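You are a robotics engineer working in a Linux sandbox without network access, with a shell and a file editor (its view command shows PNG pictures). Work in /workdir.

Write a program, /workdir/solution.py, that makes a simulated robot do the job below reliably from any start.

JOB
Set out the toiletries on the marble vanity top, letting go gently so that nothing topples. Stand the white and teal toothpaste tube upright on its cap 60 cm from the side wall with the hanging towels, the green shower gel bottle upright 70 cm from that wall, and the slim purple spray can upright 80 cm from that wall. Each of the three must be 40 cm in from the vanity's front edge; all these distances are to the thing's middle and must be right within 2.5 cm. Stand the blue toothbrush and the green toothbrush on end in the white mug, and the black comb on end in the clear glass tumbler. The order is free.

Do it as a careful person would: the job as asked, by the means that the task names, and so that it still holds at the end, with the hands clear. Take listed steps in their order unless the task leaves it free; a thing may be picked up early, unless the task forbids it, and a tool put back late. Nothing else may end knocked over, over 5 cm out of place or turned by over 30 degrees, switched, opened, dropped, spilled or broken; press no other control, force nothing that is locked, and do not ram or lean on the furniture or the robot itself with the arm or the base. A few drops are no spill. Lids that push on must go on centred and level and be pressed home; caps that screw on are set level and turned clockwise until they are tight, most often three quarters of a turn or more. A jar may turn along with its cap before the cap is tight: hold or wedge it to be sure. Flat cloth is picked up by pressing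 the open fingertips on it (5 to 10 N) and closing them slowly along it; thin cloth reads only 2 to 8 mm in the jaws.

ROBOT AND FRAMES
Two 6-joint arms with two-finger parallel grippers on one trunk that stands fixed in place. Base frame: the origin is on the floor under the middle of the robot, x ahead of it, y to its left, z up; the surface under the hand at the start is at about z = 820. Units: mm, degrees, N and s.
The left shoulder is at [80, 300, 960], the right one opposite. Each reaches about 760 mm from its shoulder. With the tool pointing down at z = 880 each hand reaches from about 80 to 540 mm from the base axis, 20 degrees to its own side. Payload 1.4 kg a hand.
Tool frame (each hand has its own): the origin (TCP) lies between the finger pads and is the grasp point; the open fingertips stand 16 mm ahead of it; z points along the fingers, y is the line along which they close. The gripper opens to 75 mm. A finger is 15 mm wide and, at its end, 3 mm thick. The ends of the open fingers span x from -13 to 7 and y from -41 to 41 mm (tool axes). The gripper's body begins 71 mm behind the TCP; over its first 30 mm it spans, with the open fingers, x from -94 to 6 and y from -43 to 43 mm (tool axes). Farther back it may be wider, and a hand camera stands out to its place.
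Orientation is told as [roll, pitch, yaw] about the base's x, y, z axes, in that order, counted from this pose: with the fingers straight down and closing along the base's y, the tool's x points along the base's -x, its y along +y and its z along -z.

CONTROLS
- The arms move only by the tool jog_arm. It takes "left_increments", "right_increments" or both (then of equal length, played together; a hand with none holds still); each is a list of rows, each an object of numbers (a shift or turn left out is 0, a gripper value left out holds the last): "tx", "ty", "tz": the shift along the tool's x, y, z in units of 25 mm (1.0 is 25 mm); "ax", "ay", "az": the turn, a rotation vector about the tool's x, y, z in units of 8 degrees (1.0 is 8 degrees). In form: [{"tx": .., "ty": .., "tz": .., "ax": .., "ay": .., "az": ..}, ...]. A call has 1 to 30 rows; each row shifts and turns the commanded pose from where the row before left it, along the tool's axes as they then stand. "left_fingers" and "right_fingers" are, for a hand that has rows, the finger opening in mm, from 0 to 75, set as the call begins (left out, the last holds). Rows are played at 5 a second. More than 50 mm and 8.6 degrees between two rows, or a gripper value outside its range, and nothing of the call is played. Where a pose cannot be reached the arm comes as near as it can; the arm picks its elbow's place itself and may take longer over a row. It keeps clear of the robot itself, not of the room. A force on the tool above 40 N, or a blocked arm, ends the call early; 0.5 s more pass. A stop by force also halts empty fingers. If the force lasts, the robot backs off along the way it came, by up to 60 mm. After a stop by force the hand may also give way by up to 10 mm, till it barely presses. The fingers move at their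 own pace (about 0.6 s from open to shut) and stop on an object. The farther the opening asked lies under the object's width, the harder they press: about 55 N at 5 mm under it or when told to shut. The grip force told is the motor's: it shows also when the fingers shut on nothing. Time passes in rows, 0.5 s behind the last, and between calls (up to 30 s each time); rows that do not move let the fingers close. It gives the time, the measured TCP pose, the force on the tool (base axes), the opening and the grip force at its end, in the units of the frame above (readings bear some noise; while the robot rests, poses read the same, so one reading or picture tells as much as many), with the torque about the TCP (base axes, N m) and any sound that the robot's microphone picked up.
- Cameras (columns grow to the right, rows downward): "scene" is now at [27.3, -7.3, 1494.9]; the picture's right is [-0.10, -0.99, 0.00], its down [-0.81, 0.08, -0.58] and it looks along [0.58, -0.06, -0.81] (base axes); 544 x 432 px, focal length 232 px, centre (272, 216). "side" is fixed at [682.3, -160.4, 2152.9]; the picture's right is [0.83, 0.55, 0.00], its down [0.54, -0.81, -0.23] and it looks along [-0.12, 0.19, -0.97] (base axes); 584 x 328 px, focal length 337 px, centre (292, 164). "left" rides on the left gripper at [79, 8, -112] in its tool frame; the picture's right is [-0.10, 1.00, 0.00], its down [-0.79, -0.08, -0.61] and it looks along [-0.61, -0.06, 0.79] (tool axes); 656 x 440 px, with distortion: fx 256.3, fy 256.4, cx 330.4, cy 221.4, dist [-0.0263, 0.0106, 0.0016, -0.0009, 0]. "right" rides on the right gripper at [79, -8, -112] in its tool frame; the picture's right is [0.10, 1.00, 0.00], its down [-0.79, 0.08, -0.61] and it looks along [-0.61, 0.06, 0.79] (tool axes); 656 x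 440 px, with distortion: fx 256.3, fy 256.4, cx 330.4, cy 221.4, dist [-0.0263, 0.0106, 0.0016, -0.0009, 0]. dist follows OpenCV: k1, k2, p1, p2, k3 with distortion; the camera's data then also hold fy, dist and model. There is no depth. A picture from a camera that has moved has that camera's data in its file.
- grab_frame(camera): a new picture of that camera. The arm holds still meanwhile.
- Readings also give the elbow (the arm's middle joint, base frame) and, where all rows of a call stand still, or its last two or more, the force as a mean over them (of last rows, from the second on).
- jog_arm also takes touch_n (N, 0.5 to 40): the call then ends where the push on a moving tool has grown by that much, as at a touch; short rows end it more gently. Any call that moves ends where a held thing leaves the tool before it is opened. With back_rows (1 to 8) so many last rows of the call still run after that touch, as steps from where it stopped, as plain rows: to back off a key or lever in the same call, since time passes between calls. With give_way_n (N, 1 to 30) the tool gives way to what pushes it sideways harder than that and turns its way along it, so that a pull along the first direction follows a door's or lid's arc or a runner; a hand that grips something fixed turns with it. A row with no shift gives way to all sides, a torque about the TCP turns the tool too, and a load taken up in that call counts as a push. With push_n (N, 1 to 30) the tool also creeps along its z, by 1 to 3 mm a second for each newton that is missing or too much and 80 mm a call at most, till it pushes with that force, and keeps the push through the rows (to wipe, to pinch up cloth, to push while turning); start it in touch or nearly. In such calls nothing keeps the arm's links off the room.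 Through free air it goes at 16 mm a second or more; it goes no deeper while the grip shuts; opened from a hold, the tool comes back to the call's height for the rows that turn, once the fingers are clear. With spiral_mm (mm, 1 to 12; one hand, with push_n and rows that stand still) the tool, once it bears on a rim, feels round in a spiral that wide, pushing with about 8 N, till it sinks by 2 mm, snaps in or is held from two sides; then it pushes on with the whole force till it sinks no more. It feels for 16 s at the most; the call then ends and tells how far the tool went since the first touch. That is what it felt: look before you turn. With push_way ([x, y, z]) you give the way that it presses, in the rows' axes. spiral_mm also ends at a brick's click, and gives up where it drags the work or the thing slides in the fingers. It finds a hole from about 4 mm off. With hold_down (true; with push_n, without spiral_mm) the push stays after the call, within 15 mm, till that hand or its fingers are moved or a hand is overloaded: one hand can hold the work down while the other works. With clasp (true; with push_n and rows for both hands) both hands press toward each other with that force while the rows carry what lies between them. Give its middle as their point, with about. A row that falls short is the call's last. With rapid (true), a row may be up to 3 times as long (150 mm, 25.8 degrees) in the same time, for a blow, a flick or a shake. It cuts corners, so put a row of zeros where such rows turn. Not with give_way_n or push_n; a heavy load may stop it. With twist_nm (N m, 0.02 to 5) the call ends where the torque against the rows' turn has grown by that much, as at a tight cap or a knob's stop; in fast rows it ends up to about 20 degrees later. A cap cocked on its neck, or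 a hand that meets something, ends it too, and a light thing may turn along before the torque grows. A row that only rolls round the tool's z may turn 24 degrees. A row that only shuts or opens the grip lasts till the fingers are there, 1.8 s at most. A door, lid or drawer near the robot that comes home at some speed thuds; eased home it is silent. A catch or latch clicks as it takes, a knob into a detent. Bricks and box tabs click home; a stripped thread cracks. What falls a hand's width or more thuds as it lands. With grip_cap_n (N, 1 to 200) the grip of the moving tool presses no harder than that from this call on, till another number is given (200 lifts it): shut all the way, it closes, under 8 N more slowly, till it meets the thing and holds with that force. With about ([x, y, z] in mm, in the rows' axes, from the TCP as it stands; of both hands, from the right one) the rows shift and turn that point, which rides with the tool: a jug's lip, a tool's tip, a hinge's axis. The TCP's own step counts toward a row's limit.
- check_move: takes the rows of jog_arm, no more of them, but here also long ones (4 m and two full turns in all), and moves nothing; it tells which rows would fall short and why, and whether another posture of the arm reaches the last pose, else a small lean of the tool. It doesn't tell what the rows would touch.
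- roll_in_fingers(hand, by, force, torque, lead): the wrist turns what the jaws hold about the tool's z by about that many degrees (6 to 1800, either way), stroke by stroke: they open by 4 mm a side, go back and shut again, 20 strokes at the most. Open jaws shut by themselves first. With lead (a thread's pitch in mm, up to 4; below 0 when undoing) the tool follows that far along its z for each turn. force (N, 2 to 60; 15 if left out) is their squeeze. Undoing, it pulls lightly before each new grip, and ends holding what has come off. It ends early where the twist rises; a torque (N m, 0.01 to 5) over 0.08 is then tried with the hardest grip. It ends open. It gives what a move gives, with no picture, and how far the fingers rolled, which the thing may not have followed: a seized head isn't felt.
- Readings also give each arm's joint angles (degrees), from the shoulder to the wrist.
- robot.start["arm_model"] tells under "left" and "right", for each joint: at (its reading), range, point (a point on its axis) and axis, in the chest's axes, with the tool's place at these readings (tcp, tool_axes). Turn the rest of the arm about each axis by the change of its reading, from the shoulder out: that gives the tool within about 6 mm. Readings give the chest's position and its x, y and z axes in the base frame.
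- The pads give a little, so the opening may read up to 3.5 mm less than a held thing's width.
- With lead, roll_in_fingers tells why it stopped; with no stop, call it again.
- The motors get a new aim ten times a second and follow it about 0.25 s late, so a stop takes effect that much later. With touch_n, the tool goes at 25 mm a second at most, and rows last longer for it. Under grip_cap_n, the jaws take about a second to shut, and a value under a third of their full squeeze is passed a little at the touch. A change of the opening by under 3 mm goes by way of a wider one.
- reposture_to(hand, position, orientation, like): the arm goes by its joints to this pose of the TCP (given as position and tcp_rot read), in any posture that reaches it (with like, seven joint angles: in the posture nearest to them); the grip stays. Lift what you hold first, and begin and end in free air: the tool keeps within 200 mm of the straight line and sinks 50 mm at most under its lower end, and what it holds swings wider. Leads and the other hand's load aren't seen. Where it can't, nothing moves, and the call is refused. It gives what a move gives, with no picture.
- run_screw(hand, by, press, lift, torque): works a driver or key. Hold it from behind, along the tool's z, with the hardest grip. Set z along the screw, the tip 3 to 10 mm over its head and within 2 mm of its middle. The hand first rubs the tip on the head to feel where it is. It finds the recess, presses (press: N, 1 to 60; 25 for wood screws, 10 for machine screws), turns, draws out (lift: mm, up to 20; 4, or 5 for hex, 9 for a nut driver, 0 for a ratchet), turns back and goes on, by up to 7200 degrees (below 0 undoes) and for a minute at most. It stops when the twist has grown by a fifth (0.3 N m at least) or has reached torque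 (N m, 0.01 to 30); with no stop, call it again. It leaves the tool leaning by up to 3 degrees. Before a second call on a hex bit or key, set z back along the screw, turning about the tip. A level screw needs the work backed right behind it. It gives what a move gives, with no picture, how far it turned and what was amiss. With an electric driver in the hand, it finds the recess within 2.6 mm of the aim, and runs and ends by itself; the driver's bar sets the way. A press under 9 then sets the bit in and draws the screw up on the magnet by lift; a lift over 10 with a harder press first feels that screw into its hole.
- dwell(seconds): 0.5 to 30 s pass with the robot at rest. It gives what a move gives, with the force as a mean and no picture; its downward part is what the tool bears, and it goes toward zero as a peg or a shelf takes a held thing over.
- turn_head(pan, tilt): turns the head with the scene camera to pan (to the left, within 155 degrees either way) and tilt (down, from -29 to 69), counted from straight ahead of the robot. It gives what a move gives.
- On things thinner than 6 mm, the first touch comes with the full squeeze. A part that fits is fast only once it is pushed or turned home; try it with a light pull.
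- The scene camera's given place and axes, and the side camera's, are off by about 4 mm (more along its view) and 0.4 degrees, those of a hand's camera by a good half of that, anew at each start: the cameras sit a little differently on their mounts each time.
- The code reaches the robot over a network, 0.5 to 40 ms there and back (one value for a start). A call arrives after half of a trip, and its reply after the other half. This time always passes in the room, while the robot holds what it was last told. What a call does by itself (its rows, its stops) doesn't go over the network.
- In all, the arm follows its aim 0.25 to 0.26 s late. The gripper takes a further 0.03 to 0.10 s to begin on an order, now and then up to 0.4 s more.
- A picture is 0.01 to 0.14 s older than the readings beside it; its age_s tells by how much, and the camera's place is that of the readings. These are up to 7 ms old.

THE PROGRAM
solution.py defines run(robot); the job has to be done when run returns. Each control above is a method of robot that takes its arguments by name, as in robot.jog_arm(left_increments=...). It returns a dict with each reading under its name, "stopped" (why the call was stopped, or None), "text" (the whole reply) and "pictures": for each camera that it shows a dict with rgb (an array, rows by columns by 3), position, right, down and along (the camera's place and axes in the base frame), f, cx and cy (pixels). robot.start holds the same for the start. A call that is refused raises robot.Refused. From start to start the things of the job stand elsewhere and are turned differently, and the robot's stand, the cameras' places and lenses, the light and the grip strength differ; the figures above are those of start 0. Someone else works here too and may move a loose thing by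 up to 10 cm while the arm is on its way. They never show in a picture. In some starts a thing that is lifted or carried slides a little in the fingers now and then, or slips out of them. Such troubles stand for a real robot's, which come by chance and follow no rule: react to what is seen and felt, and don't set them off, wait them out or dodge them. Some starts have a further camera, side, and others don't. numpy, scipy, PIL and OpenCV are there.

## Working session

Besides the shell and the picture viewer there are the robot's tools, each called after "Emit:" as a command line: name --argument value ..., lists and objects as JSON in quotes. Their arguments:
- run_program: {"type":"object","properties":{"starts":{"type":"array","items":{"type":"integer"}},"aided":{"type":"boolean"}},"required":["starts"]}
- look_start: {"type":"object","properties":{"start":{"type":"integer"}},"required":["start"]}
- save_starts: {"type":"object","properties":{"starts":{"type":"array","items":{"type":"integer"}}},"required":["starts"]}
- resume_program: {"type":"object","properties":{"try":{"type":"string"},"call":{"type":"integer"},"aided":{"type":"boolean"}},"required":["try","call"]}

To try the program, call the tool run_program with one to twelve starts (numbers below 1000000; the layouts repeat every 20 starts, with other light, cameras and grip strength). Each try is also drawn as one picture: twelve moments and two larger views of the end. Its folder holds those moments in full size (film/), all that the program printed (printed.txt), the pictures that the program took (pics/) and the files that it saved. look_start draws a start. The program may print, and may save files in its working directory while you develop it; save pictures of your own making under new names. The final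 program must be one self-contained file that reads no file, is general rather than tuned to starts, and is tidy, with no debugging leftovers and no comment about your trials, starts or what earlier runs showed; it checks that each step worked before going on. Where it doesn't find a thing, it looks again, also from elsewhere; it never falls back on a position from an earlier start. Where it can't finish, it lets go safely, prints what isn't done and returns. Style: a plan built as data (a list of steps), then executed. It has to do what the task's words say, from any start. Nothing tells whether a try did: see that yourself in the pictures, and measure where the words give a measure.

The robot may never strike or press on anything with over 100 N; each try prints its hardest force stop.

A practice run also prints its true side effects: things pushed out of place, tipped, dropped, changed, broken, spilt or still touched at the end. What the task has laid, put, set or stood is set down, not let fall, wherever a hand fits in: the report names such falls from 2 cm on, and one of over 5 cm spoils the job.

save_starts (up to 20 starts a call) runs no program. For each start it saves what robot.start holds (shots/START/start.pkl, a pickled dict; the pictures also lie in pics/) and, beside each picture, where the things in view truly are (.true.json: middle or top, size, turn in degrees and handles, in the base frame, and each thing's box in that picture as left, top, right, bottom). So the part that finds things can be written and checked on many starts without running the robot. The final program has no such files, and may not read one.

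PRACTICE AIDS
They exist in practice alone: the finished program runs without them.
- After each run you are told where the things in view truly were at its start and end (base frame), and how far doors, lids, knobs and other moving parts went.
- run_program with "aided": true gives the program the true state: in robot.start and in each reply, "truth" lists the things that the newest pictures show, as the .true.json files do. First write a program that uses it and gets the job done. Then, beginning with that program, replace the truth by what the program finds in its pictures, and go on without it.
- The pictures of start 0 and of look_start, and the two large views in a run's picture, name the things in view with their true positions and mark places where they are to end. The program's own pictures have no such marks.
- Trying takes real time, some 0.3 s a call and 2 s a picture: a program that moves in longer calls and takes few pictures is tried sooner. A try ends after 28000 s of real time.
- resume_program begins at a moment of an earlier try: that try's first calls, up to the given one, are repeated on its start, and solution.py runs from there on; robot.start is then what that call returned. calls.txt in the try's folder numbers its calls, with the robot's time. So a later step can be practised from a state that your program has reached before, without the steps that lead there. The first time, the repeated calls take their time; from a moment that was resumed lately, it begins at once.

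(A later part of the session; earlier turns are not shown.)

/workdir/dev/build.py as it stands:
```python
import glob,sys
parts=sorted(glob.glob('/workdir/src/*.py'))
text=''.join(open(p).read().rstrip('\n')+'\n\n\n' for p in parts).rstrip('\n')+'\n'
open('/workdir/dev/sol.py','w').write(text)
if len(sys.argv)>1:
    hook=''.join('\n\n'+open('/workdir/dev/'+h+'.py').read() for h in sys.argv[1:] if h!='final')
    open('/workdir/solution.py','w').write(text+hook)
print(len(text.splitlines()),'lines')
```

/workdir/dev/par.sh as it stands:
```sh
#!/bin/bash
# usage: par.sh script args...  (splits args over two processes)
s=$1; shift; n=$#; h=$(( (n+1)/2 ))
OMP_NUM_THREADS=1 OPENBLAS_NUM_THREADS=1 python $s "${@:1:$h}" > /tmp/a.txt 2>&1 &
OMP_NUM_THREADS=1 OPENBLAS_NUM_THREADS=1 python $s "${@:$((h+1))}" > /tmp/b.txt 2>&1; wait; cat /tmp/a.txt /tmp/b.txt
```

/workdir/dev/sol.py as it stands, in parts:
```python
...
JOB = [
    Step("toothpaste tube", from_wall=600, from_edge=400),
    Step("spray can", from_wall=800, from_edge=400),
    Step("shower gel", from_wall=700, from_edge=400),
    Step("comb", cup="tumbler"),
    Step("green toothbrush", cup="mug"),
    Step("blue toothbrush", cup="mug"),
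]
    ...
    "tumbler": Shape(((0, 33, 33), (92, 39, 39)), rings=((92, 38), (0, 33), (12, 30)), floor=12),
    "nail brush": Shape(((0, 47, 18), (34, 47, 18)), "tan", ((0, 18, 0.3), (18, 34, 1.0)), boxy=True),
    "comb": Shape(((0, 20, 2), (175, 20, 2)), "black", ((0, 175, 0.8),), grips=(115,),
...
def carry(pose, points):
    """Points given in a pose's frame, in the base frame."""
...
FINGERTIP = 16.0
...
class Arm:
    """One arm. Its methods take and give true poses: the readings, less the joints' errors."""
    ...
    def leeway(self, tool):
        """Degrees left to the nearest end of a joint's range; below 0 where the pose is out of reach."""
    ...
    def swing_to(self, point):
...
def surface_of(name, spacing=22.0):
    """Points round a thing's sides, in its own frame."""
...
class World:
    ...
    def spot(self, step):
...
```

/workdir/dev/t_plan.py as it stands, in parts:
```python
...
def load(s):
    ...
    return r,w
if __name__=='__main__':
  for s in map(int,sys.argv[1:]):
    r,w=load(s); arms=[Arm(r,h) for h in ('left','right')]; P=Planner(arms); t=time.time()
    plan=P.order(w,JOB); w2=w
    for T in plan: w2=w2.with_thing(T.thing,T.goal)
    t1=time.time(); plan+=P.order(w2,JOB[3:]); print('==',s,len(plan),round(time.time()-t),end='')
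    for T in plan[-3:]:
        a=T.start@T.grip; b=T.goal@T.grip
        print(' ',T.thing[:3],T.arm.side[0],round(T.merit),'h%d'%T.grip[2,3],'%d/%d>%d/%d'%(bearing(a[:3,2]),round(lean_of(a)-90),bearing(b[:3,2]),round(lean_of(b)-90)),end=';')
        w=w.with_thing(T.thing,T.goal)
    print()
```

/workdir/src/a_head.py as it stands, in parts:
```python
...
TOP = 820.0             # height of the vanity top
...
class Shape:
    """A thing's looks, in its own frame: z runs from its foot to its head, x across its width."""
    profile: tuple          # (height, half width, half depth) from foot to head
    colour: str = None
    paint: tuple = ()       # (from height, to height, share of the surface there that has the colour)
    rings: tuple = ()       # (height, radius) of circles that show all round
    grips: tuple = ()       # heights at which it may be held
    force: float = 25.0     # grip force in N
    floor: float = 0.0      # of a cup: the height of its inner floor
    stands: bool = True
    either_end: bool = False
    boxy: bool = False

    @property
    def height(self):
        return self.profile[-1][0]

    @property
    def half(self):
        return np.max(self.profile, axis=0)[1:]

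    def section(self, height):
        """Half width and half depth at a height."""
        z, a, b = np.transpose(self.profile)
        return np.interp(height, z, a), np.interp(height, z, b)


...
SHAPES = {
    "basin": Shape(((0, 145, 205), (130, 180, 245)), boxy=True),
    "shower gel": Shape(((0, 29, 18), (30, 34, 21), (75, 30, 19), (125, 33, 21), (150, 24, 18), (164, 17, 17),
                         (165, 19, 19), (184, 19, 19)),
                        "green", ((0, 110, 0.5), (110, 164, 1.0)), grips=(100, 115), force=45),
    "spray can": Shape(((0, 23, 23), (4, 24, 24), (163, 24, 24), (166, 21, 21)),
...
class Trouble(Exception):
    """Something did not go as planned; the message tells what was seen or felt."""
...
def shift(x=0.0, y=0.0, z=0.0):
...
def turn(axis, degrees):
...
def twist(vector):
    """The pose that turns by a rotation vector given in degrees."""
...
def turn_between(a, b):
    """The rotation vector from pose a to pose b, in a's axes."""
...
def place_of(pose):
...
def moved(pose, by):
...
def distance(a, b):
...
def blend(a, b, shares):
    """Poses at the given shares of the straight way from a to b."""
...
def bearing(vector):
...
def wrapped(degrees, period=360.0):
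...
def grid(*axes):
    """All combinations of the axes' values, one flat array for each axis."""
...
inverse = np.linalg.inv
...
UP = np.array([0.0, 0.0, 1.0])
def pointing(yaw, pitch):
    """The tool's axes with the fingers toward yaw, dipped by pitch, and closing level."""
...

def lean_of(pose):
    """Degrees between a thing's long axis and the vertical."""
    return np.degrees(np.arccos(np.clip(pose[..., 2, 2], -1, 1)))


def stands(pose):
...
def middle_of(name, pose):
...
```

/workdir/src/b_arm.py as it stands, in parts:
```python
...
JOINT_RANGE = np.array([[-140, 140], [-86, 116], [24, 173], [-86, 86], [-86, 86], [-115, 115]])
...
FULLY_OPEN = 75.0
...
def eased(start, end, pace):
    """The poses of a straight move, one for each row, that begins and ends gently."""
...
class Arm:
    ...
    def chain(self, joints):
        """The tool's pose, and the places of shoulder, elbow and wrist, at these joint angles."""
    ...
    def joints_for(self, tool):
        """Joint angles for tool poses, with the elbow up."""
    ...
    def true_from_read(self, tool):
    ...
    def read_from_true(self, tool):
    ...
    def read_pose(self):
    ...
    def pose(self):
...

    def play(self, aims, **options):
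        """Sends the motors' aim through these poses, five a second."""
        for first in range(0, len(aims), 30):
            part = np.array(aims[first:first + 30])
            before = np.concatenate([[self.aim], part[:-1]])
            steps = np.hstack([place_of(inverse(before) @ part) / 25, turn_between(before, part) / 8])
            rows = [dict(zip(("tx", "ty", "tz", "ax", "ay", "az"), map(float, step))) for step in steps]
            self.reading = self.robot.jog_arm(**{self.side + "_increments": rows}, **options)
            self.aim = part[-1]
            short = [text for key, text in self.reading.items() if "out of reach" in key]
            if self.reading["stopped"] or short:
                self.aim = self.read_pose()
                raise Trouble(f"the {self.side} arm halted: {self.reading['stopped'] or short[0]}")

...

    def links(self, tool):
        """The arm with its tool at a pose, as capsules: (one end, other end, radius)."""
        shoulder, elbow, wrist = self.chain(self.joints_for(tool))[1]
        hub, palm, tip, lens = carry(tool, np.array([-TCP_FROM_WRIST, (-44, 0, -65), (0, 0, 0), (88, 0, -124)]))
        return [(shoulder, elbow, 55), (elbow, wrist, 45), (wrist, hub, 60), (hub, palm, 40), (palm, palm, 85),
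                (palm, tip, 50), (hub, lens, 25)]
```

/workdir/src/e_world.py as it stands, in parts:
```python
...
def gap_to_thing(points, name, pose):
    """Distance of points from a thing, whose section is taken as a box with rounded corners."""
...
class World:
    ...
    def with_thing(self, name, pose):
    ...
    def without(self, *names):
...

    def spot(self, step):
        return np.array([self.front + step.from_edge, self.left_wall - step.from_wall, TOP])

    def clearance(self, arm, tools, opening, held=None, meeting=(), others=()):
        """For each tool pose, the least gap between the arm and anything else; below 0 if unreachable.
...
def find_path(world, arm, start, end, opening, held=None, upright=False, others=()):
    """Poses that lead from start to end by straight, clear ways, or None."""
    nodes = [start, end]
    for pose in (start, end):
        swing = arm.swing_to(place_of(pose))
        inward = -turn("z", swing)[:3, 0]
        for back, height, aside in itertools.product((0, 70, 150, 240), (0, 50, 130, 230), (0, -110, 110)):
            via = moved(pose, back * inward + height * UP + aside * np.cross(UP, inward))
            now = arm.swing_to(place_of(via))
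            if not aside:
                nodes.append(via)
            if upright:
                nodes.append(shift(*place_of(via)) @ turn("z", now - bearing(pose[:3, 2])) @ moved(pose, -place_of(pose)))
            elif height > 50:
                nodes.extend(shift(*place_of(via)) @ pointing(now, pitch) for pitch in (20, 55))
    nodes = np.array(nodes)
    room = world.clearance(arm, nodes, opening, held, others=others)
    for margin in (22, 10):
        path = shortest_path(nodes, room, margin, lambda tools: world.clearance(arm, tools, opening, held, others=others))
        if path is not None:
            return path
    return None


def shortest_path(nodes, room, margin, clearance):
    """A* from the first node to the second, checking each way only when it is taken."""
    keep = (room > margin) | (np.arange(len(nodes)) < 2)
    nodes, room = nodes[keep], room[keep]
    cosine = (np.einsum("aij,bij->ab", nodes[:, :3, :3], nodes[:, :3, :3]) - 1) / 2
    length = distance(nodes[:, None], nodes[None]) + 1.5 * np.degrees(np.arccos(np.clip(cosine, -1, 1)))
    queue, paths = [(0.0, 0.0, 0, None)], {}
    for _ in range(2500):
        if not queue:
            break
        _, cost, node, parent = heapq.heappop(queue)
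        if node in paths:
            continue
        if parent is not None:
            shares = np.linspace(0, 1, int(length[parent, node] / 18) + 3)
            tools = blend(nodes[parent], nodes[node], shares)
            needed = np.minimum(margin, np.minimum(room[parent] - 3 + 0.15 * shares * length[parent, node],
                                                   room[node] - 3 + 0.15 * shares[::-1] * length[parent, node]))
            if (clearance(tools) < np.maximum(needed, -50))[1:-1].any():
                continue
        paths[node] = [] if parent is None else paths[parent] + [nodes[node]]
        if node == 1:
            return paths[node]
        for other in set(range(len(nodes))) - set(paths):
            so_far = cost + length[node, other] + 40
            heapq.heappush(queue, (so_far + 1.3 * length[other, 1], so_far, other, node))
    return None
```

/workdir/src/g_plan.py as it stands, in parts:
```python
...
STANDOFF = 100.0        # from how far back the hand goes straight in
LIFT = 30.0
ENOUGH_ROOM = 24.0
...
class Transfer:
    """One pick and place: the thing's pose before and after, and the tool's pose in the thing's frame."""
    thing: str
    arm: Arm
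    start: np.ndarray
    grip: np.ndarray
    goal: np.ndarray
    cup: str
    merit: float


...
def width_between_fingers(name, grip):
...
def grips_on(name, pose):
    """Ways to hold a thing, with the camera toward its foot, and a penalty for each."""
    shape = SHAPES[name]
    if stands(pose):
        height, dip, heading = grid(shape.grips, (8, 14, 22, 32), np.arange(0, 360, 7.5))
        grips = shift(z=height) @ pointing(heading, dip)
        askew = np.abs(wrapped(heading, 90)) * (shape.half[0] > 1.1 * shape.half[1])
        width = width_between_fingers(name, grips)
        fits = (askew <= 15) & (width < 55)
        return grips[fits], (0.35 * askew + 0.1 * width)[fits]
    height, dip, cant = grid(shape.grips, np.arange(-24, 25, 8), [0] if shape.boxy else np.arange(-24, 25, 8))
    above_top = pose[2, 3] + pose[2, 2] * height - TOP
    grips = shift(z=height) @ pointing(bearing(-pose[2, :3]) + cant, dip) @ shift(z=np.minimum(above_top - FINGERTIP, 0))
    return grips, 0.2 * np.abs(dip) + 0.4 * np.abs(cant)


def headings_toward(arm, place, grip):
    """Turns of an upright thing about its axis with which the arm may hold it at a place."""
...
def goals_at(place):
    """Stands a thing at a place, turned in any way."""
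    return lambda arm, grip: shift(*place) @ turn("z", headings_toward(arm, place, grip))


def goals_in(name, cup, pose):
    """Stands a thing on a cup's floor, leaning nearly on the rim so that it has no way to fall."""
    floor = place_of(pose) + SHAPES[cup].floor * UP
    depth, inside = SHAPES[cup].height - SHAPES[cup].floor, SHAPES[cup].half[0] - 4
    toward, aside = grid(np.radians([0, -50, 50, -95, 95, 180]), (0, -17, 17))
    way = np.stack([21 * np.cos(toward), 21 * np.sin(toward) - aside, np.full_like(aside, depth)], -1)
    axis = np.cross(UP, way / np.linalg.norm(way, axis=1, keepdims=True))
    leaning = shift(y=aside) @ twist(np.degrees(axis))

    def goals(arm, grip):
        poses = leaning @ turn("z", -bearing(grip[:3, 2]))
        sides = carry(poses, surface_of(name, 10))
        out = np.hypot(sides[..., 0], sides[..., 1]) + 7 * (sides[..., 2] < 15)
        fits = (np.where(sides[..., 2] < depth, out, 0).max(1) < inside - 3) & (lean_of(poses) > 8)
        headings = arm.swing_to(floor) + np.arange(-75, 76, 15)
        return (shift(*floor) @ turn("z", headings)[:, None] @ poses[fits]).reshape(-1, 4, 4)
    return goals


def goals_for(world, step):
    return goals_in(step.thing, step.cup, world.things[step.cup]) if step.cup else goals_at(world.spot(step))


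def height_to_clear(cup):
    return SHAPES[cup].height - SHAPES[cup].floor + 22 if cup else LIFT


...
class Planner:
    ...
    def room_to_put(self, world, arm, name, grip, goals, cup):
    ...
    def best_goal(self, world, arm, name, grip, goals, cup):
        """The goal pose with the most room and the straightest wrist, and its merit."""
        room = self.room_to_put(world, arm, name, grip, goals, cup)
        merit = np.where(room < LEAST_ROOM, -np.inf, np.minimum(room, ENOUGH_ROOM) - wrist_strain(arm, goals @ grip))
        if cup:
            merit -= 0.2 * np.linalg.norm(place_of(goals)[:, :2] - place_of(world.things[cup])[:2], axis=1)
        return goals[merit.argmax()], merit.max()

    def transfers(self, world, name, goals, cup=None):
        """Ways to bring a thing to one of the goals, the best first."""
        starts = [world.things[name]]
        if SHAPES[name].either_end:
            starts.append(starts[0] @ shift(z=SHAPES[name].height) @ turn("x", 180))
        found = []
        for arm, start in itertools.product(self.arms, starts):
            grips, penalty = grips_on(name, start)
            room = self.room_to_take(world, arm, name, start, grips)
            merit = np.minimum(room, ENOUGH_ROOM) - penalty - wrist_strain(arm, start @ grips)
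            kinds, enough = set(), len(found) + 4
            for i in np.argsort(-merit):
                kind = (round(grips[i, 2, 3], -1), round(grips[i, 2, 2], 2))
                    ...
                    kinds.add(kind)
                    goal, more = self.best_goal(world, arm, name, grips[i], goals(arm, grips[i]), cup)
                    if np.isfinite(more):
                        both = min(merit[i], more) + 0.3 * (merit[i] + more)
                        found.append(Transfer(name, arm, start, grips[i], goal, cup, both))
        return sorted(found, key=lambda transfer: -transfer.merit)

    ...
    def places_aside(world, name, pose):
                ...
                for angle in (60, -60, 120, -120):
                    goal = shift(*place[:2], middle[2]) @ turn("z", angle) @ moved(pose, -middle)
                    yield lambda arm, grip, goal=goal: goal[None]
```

View /workdir/pics/a.png

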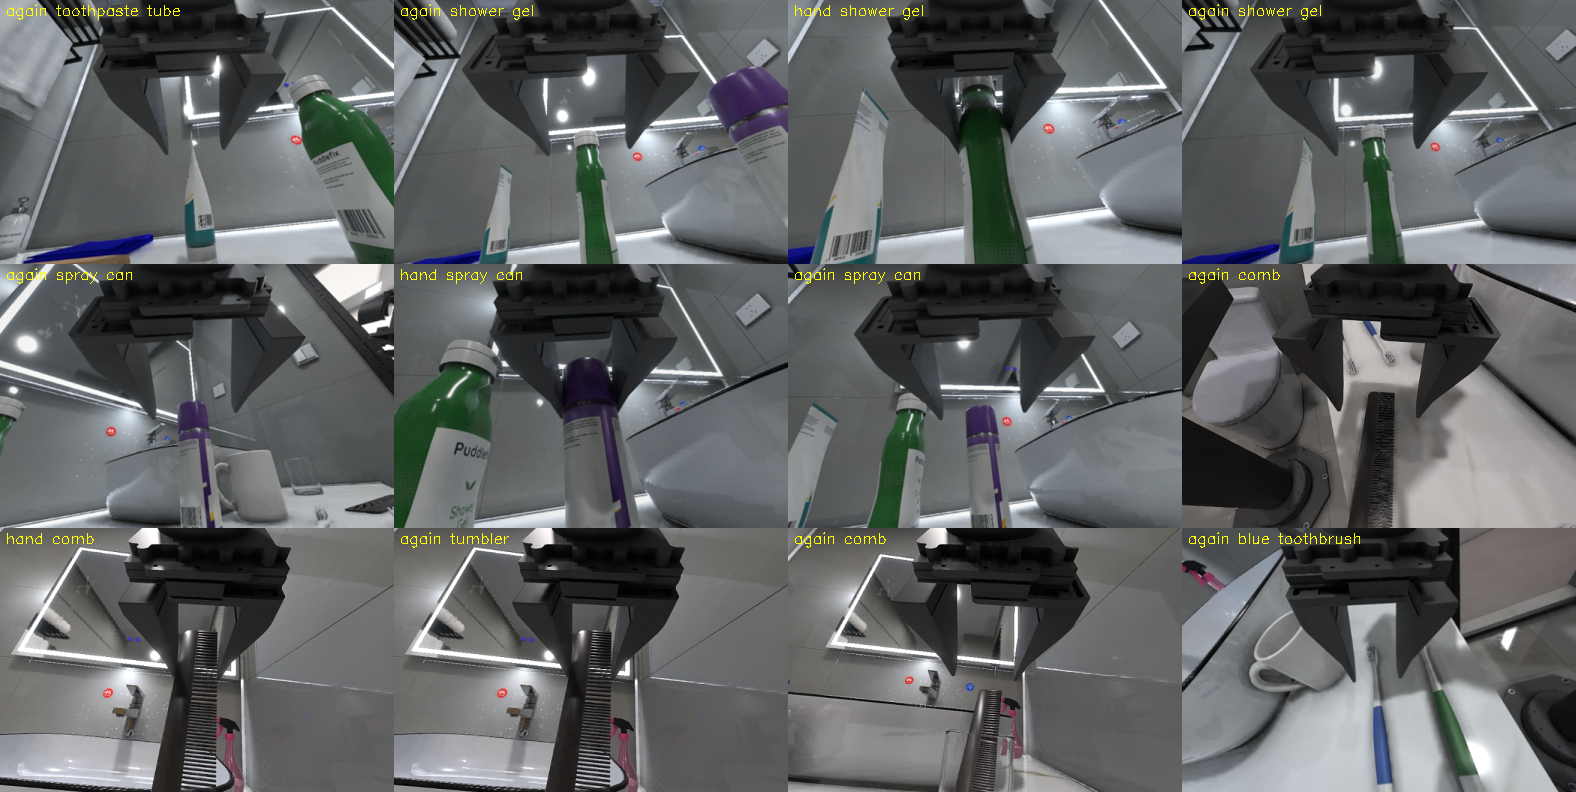

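```bash
cd /workdir; cp -r src /tmp/src_old; python - <<'E'
import re
p='src/b_arm.py'; s=open(p).read()
a=s.index('    def play(self'); b=s.index('    def links(self')
s=s[:a]+'''    def within_reach(self, aims):
        """The aims, with those that lie past a joint's range drawn back to its end."""
        joints = self.joints_for(aims)
        allowed = np.clip(joints, JOINT_RANGE[:, 0] + 0.3, JOINT_RANGE[:, 1] - 0.3)
        return np.where((allowed != joints).any(-1)[:, None, None], self.chain(allowed)[0], aims)

    def play(self, aims, **options):
        """Sends the motors' aim through these poses, five a second."""
        for first in range(0, len(aims), 30):
            part = self.within_reach(np.array(aims[first:first + 30]))
            before = np.concatenate([[self.aim], part[:-1]])
            steps = np.hstack([place_of(inverse(before) @ part) / 25, turn_between(before, part) / 8])
            rows = [dict(zip(("tx", "ty", "tz", "ax", "ay", "az"), map(float, step))) for step in steps]
            try:
                self.reading = self.robot.jog_arm(**{self.side + "_increments": rows}, **options)
            except self.robot.Refused as refusal:
                raise Trouble(f"the {self.side} arm refused to move: {refusal}") from refusal
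            self.aim = part[-1]
            short = [text for key, text in self.reading.items() if "out of reach" in key]
            if self.reading["stopped"] or short:
                self.aim = self.read_pose()
                raise Trouble(f"the {self.side} arm halted: {self.reading['stopped'] or short[0]}")

    def follow(self, path, loaded=False):
        """Moves along straight ways through the poses. Under load the aim keeps its lead on the sagging joints."""
        start = self.read_pose() if loaded else self.aim
        lead = self.joints_for(self.aim) - self.joints_for(start)
        poses, here = [], self.true_from_read(start)
        for there in path:
            poses.extend(eased(here, there, 24 if loaded else 36))
            here = there
        self.play(self.chain(self.joints_for(self.read_from_true(np.array(poses))) + lead)[0])

    def aim_for(self, target, gain=1.0):
        """The aim, moved on by what the hand still lacks to be at a pose."""
        wanted, read = self.read_from_true(target), self.read_pose()
        return moved(self.aim @ twist(gain * turn_between(read, wanted)), gain * (place_of(wanted) - place_of(read)))

    def settle(self, target, within=2.0, pace=12):
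        """Goes straight to a pose near by, pushing the aim past it until the soft joints have got there."""
        before = np.inf
        for _ in range(5):
            gap = distance(self.pose, target)
            if gap < within and np.linalg.norm(turn_between(self.pose, target)) < within / 2:
                return
            if gap > max(16, 0.85 * before):
                raise Trouble(f"the {self.side} hand stays {gap:.0f} mm short of its aim")
            self.play(eased(self.aim, self.aim_for(target), pace))
            before = gap

    def lower(self, target, beyond):
        """Sinks to a pose and up to so far beyond it, till the hand no longer follows; tells whether it met something."""
        heights = [self.pose[2, 3]]
        while heights[-1] > target[2, 3] - beyond:
            above = heights[-1] - target[2, 3]
            self.play([moved(self.aim_for(moved(target, above * UP), 0.4), (-7 if above > 25 else -4) * UP)])
            heights.append(self.pose[2, 3])
            under_way = heights[0] - heights[-1] > 3 or len(heights) > 6
            if under_way and len(heights) > 2 and heights[-3] - heights[-1] < 2:
                return True
        return False

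    def relax(self):
        """Takes the aim back to where the hand is, so that it leans on nothing."""
        self.play(blend(self.aim, self.read_pose(), (0.5, 1)))

    def set_fingers(self, opening, force=200, rows=2):
        self.play([self.aim] * rows, grip_cap_n=force, **{self.side + "_fingers": float(min(opening, FULLY_OPEN))})

    def grasp(self, force, sinking=0.0):
        """Shuts the fingers; slanted fingers stay on the top only if the hand sinks meanwhile."""
        aims = blend(self.aim, moved(self.aim, -sinking * UP), np.minimum(np.arange(1, 8) / 2, 1))
        self.play(aims, grip_cap_n=force, **{self.side + "_fingers": 0.0})

'''+s[b:]
open(p,'w').write(s)

p='src/e_world.py'; s=open(p).read()
s=s.replace('''    for margin in (22, 10):
        path = shortest_path(nodes, room, margin, lambda tools: world.clearance(arm, tools, opening, held, others=others))
''','''    over_top = middle_of(held[0], nodes @ held[1])[:, 0] > world.front + 40 if held else True
    for margin, allowed in ((22, over_top), (10, over_top), (6, True)):
        keep = (room > margin) & allowed | (np.arange(len(nodes)) < 2)
        path = shortest_path(nodes[keep], room[keep], margin,
                             lambda tools: world.clearance(arm, tools, opening, held, others=others))
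''')
s=s.replace('''    keep = (room > margin) | (np.arange(len(nodes)) < 2)
    nodes, room = nodes[keep], room[keep]
''','')
open(p,'w').write(s)

p='src/g_plan.py'; s=open(p).read()
s=s.replace('LIFT = 30.0','LIFT = 40.0')
s=s.replace('''    """One pick and place: the thing's pose before and after, and the tool's pose in the thing's frame."""''','''    """One pick and place: the thing's pose before and after, and the tool's pose in the thing's frame.

    goals(world, arm, grip) gives all the poses in which the thing may end; goal is the best of them.
    """''')
s=s.replace('''    goal: np.ndarray
    cup: str''','''    goal: np.ndarray
    goals: object
    cup: str''')
s=s.replace('''        grips = shift(z=height) @ pointing(heading, dip)
        askew = np.abs(wrapped(heading, 90)) * (shape.half[0] > 1.1 * shape.half[1])
        width = width_between_fingers(name, grips)
        fits = (askew <= 15) & (width < 55)
        return grips[fits], (0.35 * askew + 0.1 * width)[fits]''','''        grips = shift(z=height) @ pointing(heading, dip) @ shift(z=3)
        askew = np.abs(wrapped(heading, 90)) * shape.flat
        by_edges = (np.abs(wrapped(heading, 180)) > 45) * shape.flat
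        fits = (askew <= 15) & (width_between_fingers(name, grips) < 55)
        return grips[fits], (0.35 * askew + 8 * by_edges)[fits]''')
s=s.replace('return grips, 0.2 * np.abs(dip) + 0.4 * np.abs(cant)','return grips, 0.2 * np.abs(dip) + 0.03 * cant**2')
s=s.replace('[0] if shape.boxy else np.arange(-24, 25, 8))','[0] if shape.boxy else np.arange(-24, 25, 4))')
s=s.replace('''    return lambda arm, grip: shift(*place) @ turn("z", headings_toward(arm, place, grip))
''','''    return lambda world, arm, grip: shift(*place) @ turn("z", headings_toward(arm, place, grip))


def goals_as(pose):
    return lambda world, arm, grip: pose[None]
''')
s=s.replace('''def goals_in(name, cup, pose):''','''def goals_in(name, cup):''')
s=s.replace('''    floor = place_of(pose) + SHAPES[cup].floor * UP
''','')
s=s.replace('''    def goals(arm, grip):
''','''    def goals(world, arm, grip):
        floor = place_of(world.things[cup]) + SHAPES[cup].floor * UP
''')
s=s.replace('goals_in(step.thing, step.cup, world.things[step.cup])','goals_in(step.thing, step.cup)')
s=s.replace('SHAPES[cup].floor + 22 if cup','SHAPES[cup].floor + LIFT if cup')
s=s.replace('''        room = self.room_to_put(world, arm, name, grip, goals, cup)
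''','''        goals = goals(world, arm, grip)
        if not len(goals):
            return None, -np.inf
        room = self.room_to_put(world, arm, name, grip, goals, cup)
''')
s=s.replace('grips[i], goals(arm, grips[i]), cup)','grips[i], goals, cup)')
s=s.replace('grips[i], goal, cup, both)','grips[i], goal, goals, cup, both)')
s=s.replace('''                    goal = shift(*place[:2], middle[2]) @ turn("z", angle) @ moved(pose, -middle)
                    yield lambda arm, grip, goal=goal: goal[None]''','''                    yield goals_as(shift(*place[:2], middle[2]) @ turn("z", angle) @ moved(pose, -middle))''')
open(p,'w').write(s)

p='src/a_head.py'; s=open(p).read()
s=s.replace('''    def section(self, height):''','''    @property
    def flat(self):
        return bool(self.half[0] > 1.1 * self.half[1])

    def section(self, height):''')
open(p,'w').write(s)
E
python dev/build.py; cd dev; ./par.sh t_plan.py $(seq 0 19)
```

```text
1345 lines
== 0 6 10  com r 37 h115 133/90>-6/15;  blu l 6 h110 -22/69>-63/5;  gre l 12 h110 -90/82>11/1;
== 1 6 13  com r 35 h115 -70/90>-6/15;  blu l 26 h112 0/74>-55/9;  gre l 12 h110 -90/82>4/1;
== 2 6 8  com r 23 h113 74/82>7/7;  gre l 36 h112 180/90>-28/13;  blu l 9 h110 -32/81>16/1;
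== 3 6 9  com r 36 h115 -81/90>-4/15;  blu l 34 h112 0/82>-44/13;  gre l 10 h112 180/90>0/9;
== 4 6 10  com r 35 h115 -59/90>3/15;  blu l -12 h110 -19/65>-38/5;  gre l 11 h112 180/90>21/9;
== 5 6 8  com r 24 h115 95/90>18/15;  blu l 32 h110 -116/81>-16/5;  gre l 10 h110 -90/82>-76/1;
== 6 6 11  com l 20 h115 180/90>-39/15;  blu l 34 h110 18/82>-10/5;  gre l 10 h112 180/90>-70/9;
== 7 6 10  com r 16 h118 -103/74>14/1;  blu l 26 h112 0/74>-23/13;  gre l 10 h112 180/90>36/9;
== 8 6 11  gre l 36 h112 180/90>-30/13;  com l 28 h118 -112/74>-52/1;  blu l 9 h112 180/90>29/9;
== 9 6 11  com r 36 h115 -65/90>25/15;  blu l 24 h112 0/74>-22/13;  gre l 10 h112 180/90>37/9;
== 10 6 10  com r 27 h113 80/82>9/7;  blu l 18 h110 -90/82>-51/5;  gre l 10 h112 180/90>8/9;
== 11 6 12  com r 32 h115 -111/90>1/15;  blu l 16 h110 -22/69>-68/5;  gre l 13 h112 180/90>6/9;
== 12 6 12  com r 35 h115 -30/90>3/15;  blu l 23 h110 -27/72>-48/5;  gre l 11 h112 180/90>11/9;
== 13 6 9  com l 8 h118 56/74>-22/1;  gre l 36 h112 159/90>-23/13;  blu l 9 h112 180/90>21/9;
== 14 5 8  spr l 35 h111 -49/8>0/8;  blu l 28 h110 -34/76>-45/5;  gre r 14 h110 79/82>29/1;
== 15 6 11  com r 36 h115 -90/90>-3/15;  blu r 23 h110 65/72>27/5;  gre l 15 h112 180/90>-42/9;
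== 16 6 10  com l 36 h115 135/90>-40/15;  gre l 35 h112 180/90>-26/13;  blu l 9 h112 180/90>33/9;
== 17 6 12  com r 30 h118 -109/74>25/1;  blu r 22 h110 49/76>36/1;  gre l 17 h112 180/90>-27/9;
== 18 6 12  com r 36 h115 -99/90>-2/15;  gre l 36 h112 180/90>-44/13;  blu l 10 h110 -90/82>15/1;
== 19 6 13  com r 35 h115 -64/90>-24/15;  blu l 31 h110 -45/79>-47/5;  gre l 10 h112 0/86>-2/9;
```

```bash
cd /workdir/dev; cat > t_tmp.py <<'E'
from t_plan import *
import matplotlib; matplotlib.use('Agg'); import matplotlib.pyplot as plt
E
python t_tmp.py 2>&1 | tail -1
cat > t_map.py <<'E'
from t_plan import *
ims=[]
for s in map(int,sys.argv[1:]):
    r,w=load(s); im=np.full((330,520,3),255,np.uint8); k=.4
    P=lambda p:(int((650-p[1])*k),int((950-p[0])*k))
    cv2.line(im,P((w.front,700)),P((w.front,-700)),(0,0,0)); cv2.putText(im,str(s),(5,20),0,.7,(0,0,0),2)
    for sg in (1,-1): cv2.circle(im,P((60,300*sg)),int(520*k),(200,200,200))
    C={'shower gel':(0,150,0),'spray can':(150,0,150),'toothpaste tube':(150,150,0),'green toothbrush':(0,200,0),'blue toothbrush':(255,0,0),'comb':(0,0,0),'nail brush':(0,120,200)}
    for n,p in w.things.items():
        pts=np.array([P(q) for q in carry(p,surface_of(n,10))]); cv2.polylines(im,[cv2.convexHull(pts)],True,C.get(n,(100,100,100)),1)
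        if 'toothb' in n: cv2.circle(im,P(carry(p,np.array([[0,0,185.]]))[0]),4,C[n],-1)
    for st in JOB[:3]: cv2.drawMarker(im,P(w.spot(st)),C[st.thing],0,8)
    ims.append(cv2.copyMakeBorder(im,1,1,1,1,0))
cv2.imwrite('/workdir/pics/a.png',np.vstack([np.hstack(ims[i:i+3]) for i in range(0,len(ims),3)]))
E
python t_map.py 0 4 14 13 11 7
```

```text
ModuleNotFoundError: No module named 'matplotlib'
```

View /workdir/pics/a.png

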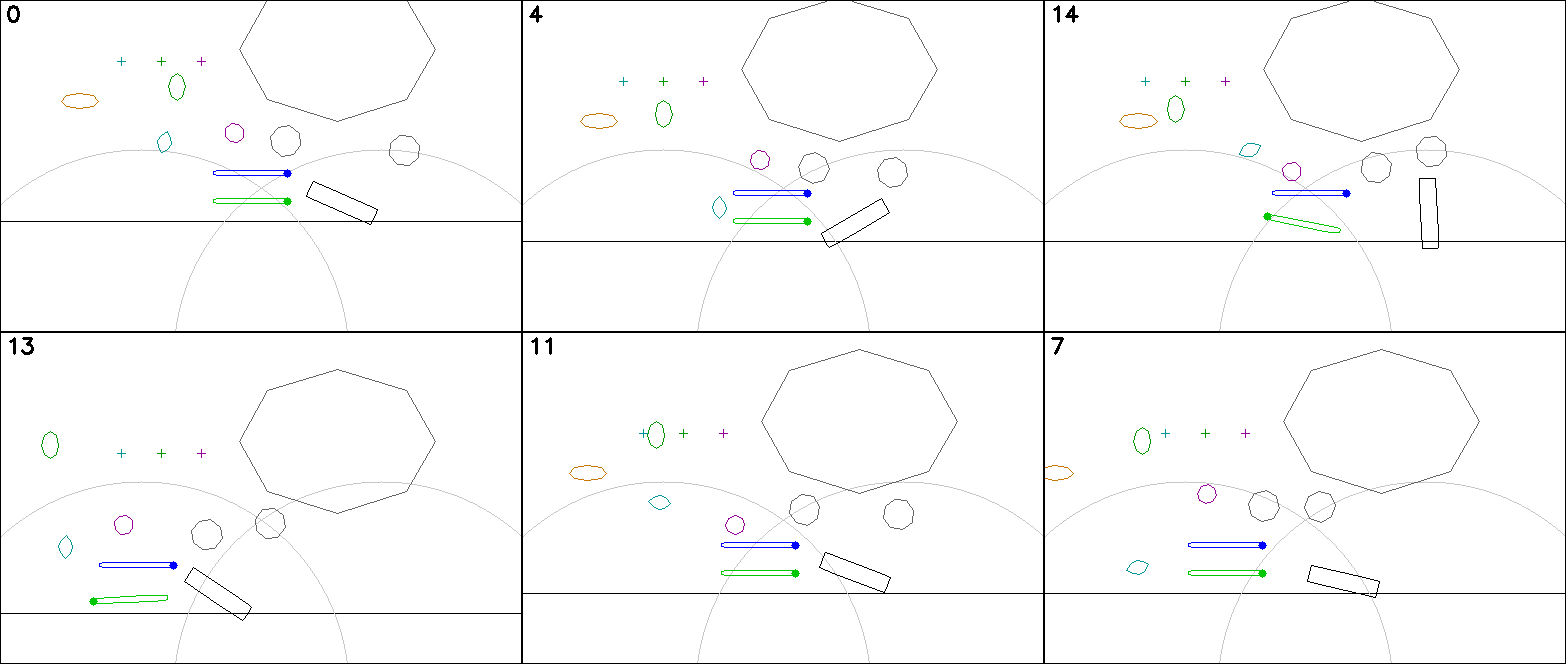

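```bash
cd /workdir; cat > src/g_plan.py <<'E'
# ---------------------------------------------------------------- planning

STANDOFF = 100.0        # from how far back the hand goes straight in
LIFT = 40.0
ENOUGH_ROOM = 24.0


@dataclass
class Goals:
    """Where a thing may end: poses(world, arm, grip) gives the choice. cup names the cup that it goes in."""
    poses: object
    cup: str = None
    upright: bool = True

    @property
    def height_to_clear(self):
        return LIFT + (SHAPES[self.cup].height - SHAPES[self.cup].floor if self.cup else 0)


@dataclass
class Transfer:
    """One pick and place: the thing's pose before and after, and the tool's pose in the thing's frame."""
    thing: str
    arm: Arm
    start: np.ndarray
    grip: np.ndarray
    goals: Goals
    goal: np.ndarray
    ease: float             # the merit of the pick alone
    merit: float


def standoff_from(pose):
    return STANDOFF if stands(pose) else STANDOFF / 2


def width_between_fingers(name, grip):
    shape = SHAPES[name]
    half_width, half_depth = shape.section(grip[..., 2, 3])
    across, through = np.abs(grip[..., 0, 1]) * half_width, np.abs(grip[..., 1, 1]) * half_depth
    return 2 * (across + through if shape.boxy else np.hypot(across, through))


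def opening_for(name, grip, cup=None):
    """How far the fingers open round a thing; over a cup there is little room."""
    spare = 16 if cup else 32 if SHAPES[name].stands else 24
    return min(float(np.max(width_between_fingers(name, grip))) + spare, FULLY_OPEN)


def grips_on(name, pose, to_stand, most_cant):
    """Ways to hold a thing, and a penalty for each. What is to stand is held with the camera toward its foot."""
    shape = SHAPES[name]
    if stands(pose):
        height, dip, heading = grid(shape.grips, (8, 14, 22, 32), np.arange(0, 360, 7.5))
        grips = shift(z=height) @ pointing(heading, dip) @ shift(z=3)
        askew = np.abs(wrapped(heading, 90)) * shape.flat
        by_edges = (np.abs(wrapped(heading, 180)) > 45) * shape.flat
        fits = (askew <= 15) & (width_between_fingers(name, grips) < 55)
        return grips[fits], (0.35 * askew + 8 * by_edges)[fits]
    heights = shape.grips if to_stand else np.array([0.25, 0.35, 0.45, 0.55]) * shape.height
    cants = [0] if shape.boxy else np.arange(-most_cant, most_cant + 1, 4)
    height, dip, cant, roll = grid(heights, np.arange(-24, 25, 8), cants, (0,) if to_stand else (0, 180))
    above_top = pose[2, 3] + pose[2, 2] * height - TOP
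    grips = shift(z=height) @ pointing(bearing(-pose[2, :3]) + cant, dip) @ turn("z", roll)
    penalty = 0.2 * np.abs(dip) + 0.025 * cant**2 + 0.08 * np.abs(height - 0.45 * shape.height)
    return grips @ shift(z=np.minimum(above_top - FINGERTIP, 0)), penalty


def goals_at(place):
    """Stands a thing at a place, turned in any way."""
    def poses(world, arm, grip):
        return shift(*place) @ turn("z", arm.swing_to(place) + np.arange(-48, 49, 8) - bearing(grip[:3, 2]))
    return Goals(poses)


def goals_as(pose):
    return Goals(lambda world, arm, grip: pose[None], upright=stands(pose))


def goals_in(name, cup):
    """Stands a thing on a cup's floor, leaning toward the rim so that it has little way to fall."""
    depth, inside = SHAPES[cup].height - SHAPES[cup].floor, SHAPES[cup].half[0] - 4

    def poses(world, arm, grip):
        feet = [0] + list(18 * np.exp(1j * np.pi / 3 * (np.arange(6) + 0.5))) * bool(world.contents(cup))
        foot, rim = (values.ravel() for values in np.meshgrid(feet, 21 * np.exp(1j * np.radians([0, -50, 50, -95, 95, 180]))))
        way = np.stack([(rim - foot).real, (rim - foot).imag, np.full(len(foot), depth)], -1)
        leaning = shift(foot.real, foot.imag) @ leaning_along(way) @ turn("z", -bearing(grip[:3, 2]))
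        sides = carry(leaning, surface_of(name, 10))
        out = np.hypot(sides[..., 0], sides[..., 1]) + 7 * (sides[..., 2] < 15)
        fits = (np.where(sides[..., 2] < depth, out, 0).max(1) < inside - 3) & (lean_of(leaning) > 8)
        floor = place_of(world.things[cup]) + SHAPES[cup].floor * UP
        headings = arm.swing_to(floor) + np.arange(-75, 76, 15)
        return (shift(*floor) @ turn("z", headings)[:, None] @ leaning[fits]).reshape(-1, 4, 4)
    return Goals(poses, cup)


def goals_for(world, step):
    return goals_in(step.thing, step.cup) if step.cup else goals_at(world.spot(step))


def goals_aside(world, name):
    """Free places for a thing, the nearest first: to stand on, or to lie on turned another way."""
    pose, others = world.things[name], world.without(name).things
    middle = middle_of(name, pose)
    x, y, angle = grid(world.front + np.array([70, 130, 200]), np.arange(-350, 551, 75),
                       [0] if SHAPES[name].stands else np.arange(-135, 136, 45))
    if SHAPES[name].stands:
        poses = shift(x, y, TOP)
    else:
        poses = shift(x, y, middle[2]) @ turn("z", angle) @ moved(pose, -middle)
    points = carry(poses, surface_of(name))
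    room = np.min([gap_to_thing(points, other, at) for other, at in others.items()] + [points[..., 0] - world.front + 20], (0, 2))
    effort = np.hypot(x - middle[0], y - middle[1]) + 0.7 * np.abs(angle)
    chosen = [i for i in np.argsort(effort) if room[i] > 45 and effort[i] > 40]
    return [goals_at(place_of(poses[i])) if SHAPES[name].stands else goals_as(poses[i]) for i in chosen]


def wrist_strain(arm, tools):
    return 0.03 * np.abs(arm.joints_for(tools)[..., 4:]).sum(-1)


class Planner:
    """Chooses the order of the steps, and the arm, the grip and the goal pose for each.

    A bold planner makes do with less room and more slanted grips, and lets a cup's contents be nudged.
    """

    def __init__(self, arms, bold=False):
        self.arms, self.bold = arms, bold
        self.least_room = 2.0 if bold else 6.0

    def room_along(self, world, arm, ways, opening, **options):
        """The least clearance along each way, or less where joints near their ends."""
        ways = np.stack(ways, -3)
        others = [link for other in self.arms if other is not arm for link in other.links(other.rest)]
        room = 5 + 2 * arm.leeway(ways).min(-1)
        for tools in np.moveaxis(ways, -3, 0):
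            open_yet = room >= self.least_room
            room[open_yet] = np.minimum(room[open_yet], world.clearance(arm, tools[open_yet], opening, others=others, **options))
        return room

    def room_to_take(self, world, arm, name, pose, grips):
        tools = pose @ grips
        ways = [tools @ shift(z=-back) for back in np.linspace(0, standoff_from(pose), 5)] + [moved(tools, LIFT * UP)]
        meeting = (name,) if stands(pose) else (name, "top")
        return self.room_along(world, arm, ways, opening_for(name, grips), meeting=meeting)

    def room_to_put(self, world, arm, name, grip, poses, goals):
        tools, rest = poses @ grip, world.without(name)
        down = [moved(tools, height * UP) for height in np.linspace(0, goals.height_to_clear, 6 if goals.cup else 2)]
        away = [tools @ shift(z=-back) for back in np.linspace(0, standoff_from(poses[0]), 4)]
        meeting = ("top", goals.cup, *(rest.contents(goals.cup) if self.bold and goals.cup else ()))
        return np.minimum(self.room_along(rest, arm, down, width_between_fingers(name, grip), held=(name, inverse(grip)), meeting=meeting),
                          self.room_along(rest, arm, away, opening_for(name, grip, goals.cup), meeting=meeting))

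    def best_goal(self, world, arm, name, grip, goals):
        """The goal pose with the most room and the straightest wrist, and its merit; None if there is none."""
        poses = goals.poses(world.without(name), arm, grip)
        room = self.room_to_put(world, arm, name, grip, poses, goals) if len(poses) else np.zeros(0)
        poses, room = poses[room >= self.least_room], room[room >= self.least_room]
        if not len(poses):
            return None
        merit = np.minimum(room, ENOUGH_ROOM) - wrist_strain(arm, poses @ grip)
        if goals.cup:
            merit -= 0.2 * np.linalg.norm(place_of(poses)[:, :2] - place_of(world.things[goals.cup])[:2], axis=1)
        return poses[merit.argmax()], merit.max()

    def transfer(self, world, name, goals):
        """The best way to bring a thing to one of the goals, or None."""
        flips = [np.eye(4)] + [shift(z=SHAPES[name].height) @ turn("x", 180)] * (SHAPES[name].either_end and goals.upright)
        found = []
        for arm, start in itertools.product(self.arms, world.things[name] @ np.array(flips)):
            grips, penalty = grips_on(name, start, goals.upright, 12 if goals.upright and not self.bold else 24)
            room = self.room_to_take(world, arm, name, start, grips)
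            ease = np.minimum(room, ENOUGH_ROOM) - penalty - wrist_strain(arm, start @ grips)
            kinds, enough = set(), len(found) + 3
            for i in np.argsort(-ease):
                kind = (round(grips[i, 2, 3], -1), round(grips[i, 2, 2], 2), grips[i, 2, 0] > 0)
                if room[i] >= self.least_room and kind not in kinds and len(found) < enough and len(kinds) < 16:
                    kinds.add(kind)
                    if best := self.best_goal(world, arm, name, grips[i], goals):
                        merit = min(ease[i], best[1]) + 0.3 * (ease[i] + best[1])
                        found.append(Transfer(name, arm, start, grips[i], goals, best[0], ease[i], merit))
        return max(found, key=lambda transfer: transfer.merit, default=None)

    def order(self, world, steps):
        """The transfers for as many of the steps as can be done directly, in the roomiest order."""
        best = {frozenset(): (np.inf, [], world)}
        for count in range(len(steps)):
            for done, (worst, plan, now) in [item for item in best.items() if len(item[0]) == count]:
                for step in steps:
                    if step not in done and (transfer := self.transfer(now, step.thing, goals_for(now, step))):
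                        merit = min(worst, transfer.merit)
                        if merit > best.get(done | {step}, (-np.inf,))[0] + 0.5:
                            best[done | {step}] = merit, plan + [transfer], now.with_thing(step.thing, transfer.goal)
        return max(best.values(), key=lambda entry: (len(entry[1]), entry[0]))[1]

    def detour(self, world, steps):
        """A transfer that sets a thing aside, or lays it another way, so that a step can be done; or None."""
        best, best_merit = None, -np.inf
        choices = [[(step.thing, goals) for goals in goals_aside(world, step.thing)[:40]] for step in steps]
        for name, goals in filter(None, itertools.chain(*itertools.zip_longest(*choices))):
            if aside := self.transfer(world, name, goals):
                after = world.with_thing(name, aside.goal)
                direct = [self.transfer(after, step.thing, goals_for(after, step)) for step in steps]
                ease = max((transfer.ease for transfer in direct if transfer), default=-np.inf)
                merit = ease + min(aside.merit - 12, 0) / 2
                if merit > best_merit:
                    best, best_merit = aside, merit
                if best_merit > 13:
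                    break
        return best

    def next_transfer(self, world, steps):
        """The transfer to do now. The standing things come first, as they crowd the others; then cup by cup."""
        groups = [[step for step in steps if step.cup == cup] for cup in dict.fromkeys(step.cup for step in steps)]
        for group in groups:
            if plan := self.order(world, group):
                return plan[0]
            if aside := self.detour(world, group):
                return aside
        return None
E
python - <<'E'
p='src/a_head.py'; s=open(p).read()
s=s.replace('''def lean_of(pose):''','''def leaning_along(way):
    """The least turn that brings the z axis along a way."""
    axis = np.cross(UP, way)
    sine = np.linalg.norm(axis, axis=-1, keepdims=True) + 1e-9
    return twist(np.degrees(np.arctan2(sine, way[..., 2:])) * axis / sine)


def lean_of(pose):''')
open(p,'w').write(s)
p='src/e_world.py'; s=open(p).read()
s=s.replace('''    def spot(self, step):''','''    def contents(self, cup):
        """The names of the things that stand in a cup."""
        return [name for name, pose in self.things.items() if not SHAPES[name].stands and stands(pose)
                and cup in self.things and np.hypot(*(place_of(pose) - place_of(self.things[cup]))[:2]) < SHAPES[cup].half[0]]

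    def spot(self, step):''')
open(p,'w').write(s)
p='dev/t_plan.py'; s=open(p).read()
s=s[:s.index("if __name__")]+'''if __name__=='__main__':
  for s in map(int,sys.argv[1:]):
    r,w=load(s); arms=[Arm(r,h) for h in ('left','right')]; t=time.time(); left=list(JOB); line=''
    for _ in range(12):
        if not left: break
        T=Planner(arms).next_transfer(w,left); bold=T is None
        T=T or Planner(arms,True).next_transfer(w,left)
        if T is None: line+=' STUCK'; break
        a=T.start@T.grip; b=T.goal@T.grip; st=[x for x in left if x.thing==T.thing][0]
        goal=T.goal
        if T.goals.cup:
            c=place_of(w.things[T.goals.cup]); u=goal[:3,2]*(1,1,0); u/=np.linalg.norm(u); k=30 if 'tooth' in T.thing else 24
            goal=shift(*(c-k*u+8*UP))@leaning_along(2*k*u+87*UP)@turn('z',bearing(u)+90)
        done=T.goals.cup or (not st.cup and np.linalg.norm(place_of(goal)-w.spot(st))<1)
        if st.cup or not done or T.merit<20: line+=' %s%s%s %s %d/%d h%d p%d;'%('BOLD ' if bold else '','' if done else '*',T.thing[:3],T.arm.side[0],T.ease,T.merit,T.grip[2,3],round(lean_of(a)-90))
        if done: left.remove(st)
        w=w.with_thing(T.thing,goal)
    print(s,'t%d'%(time.time()-t),line,flush=True)
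'''
open(p,'w').write(s)
E
python dev/build.py; cd dev; ./par.sh t_plan.py $(seq 0 19)
```

```text
1380 lines
Still running in the background as job /tmp/bash_jobs.1000/104b13f4a50b (pid 2520).
```

```bash
cat /tmp/a.txt /tmp/b.txt
```

```text
0 t54  spr l 13/18 h101 p8; com r 19/32 h115 p90; blu l -1/3 h110 p76; BOLD gre l 18/31 h112 p82;
1 t54  com r 18/31 h115 p90; gre l 18/31 h112 p82; BOLD blu l 17/28 h110 p79;
2 t41  com r 13/24 h113 p82; gre l 20/33 h112 p90; BOLD blu l 18/30 h110 p81;
3 t61  com r 19/32 h115 p90; gre l 20/33 h112 p90; BOLD blu l 18/31 h112 p82;
4 t62  com r 18/31 h115 p90; gre l 20/33 h112 p90; BOLD blu l -1/2 h108 p61;
5 t61  com r 12/23 h116 p82; blu l 16/27 h110 p81; BOLD gre l 18/29 h110 p82;
6 t56  com l 10/21 h115 p90; blu l 19/31 h110 p82; BOLD gre l 19/32 h112 p90;
7 t69  com r 4/12 h118 p74; blu l 15/26 h112 p78; BOLD gre l 20/33 h112 p90;
8 t75  com l 8/18 h118 p74; gre l 20/33 h112 p90; BOLD blu l 20/33 h112 p90;
10 t73  com r 15/27 h113 p82; blu l 7/15 h110 p82; BOLD gre l 20/33 h112 p90;
11 t71  sho l 0/7 h98 p32; com r 19/31 h115 p90; blu l 8/15 h110 p76; BOLD gre l 20/33 h112 p90;
12 t70  com r 19/32 h115 p90; blu l 14/24 h110 p76; BOLD gre l 20/33 h112 p90;
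13 t66  com l 1/8 h118 p74; gre l 19/32 h112 p90; BOLD blu l 19/32 h112 p90;
Traceback (most recent call last):
  File "/workdir/dev/t_plan.py", line 19, in <module>
    T=Planner(arms).next_transfer(w,left); bold=T is None
  File "/workdir/dev/sol.py", line 1216, in next_transfer
    if aside := self.detour(world, group):
                ~~~~~~~~~~~^^^^^^^^^^^^^^
  File "/workdir/dev/sol.py", line 1199, in detour
    if aside := self.transfer(world, name, goals):
                ~~~~~~~~~~~~~^^^^^^^^^^^^^^^^^^^^
  File "/workdir/dev/sol.py", line 1166, in transfer
    flips = [np.eye(4)] + [shift(z=SHAPES[name].height) @ turn("x", 180)] * (SHAPES[name].either_end and goals.upright)
                          ~~~~~~~~~~~~~~~~~~~~~~~~~~~~~~~~~~~~~~~~~~~~~~~~^~~~~~~~~~~~~~~~~~~~~~~~~~~~~~~~~~~~~~~~~~~~~
TypeError: can't multiply sequence by non-int of type 'numpy.bool'
```

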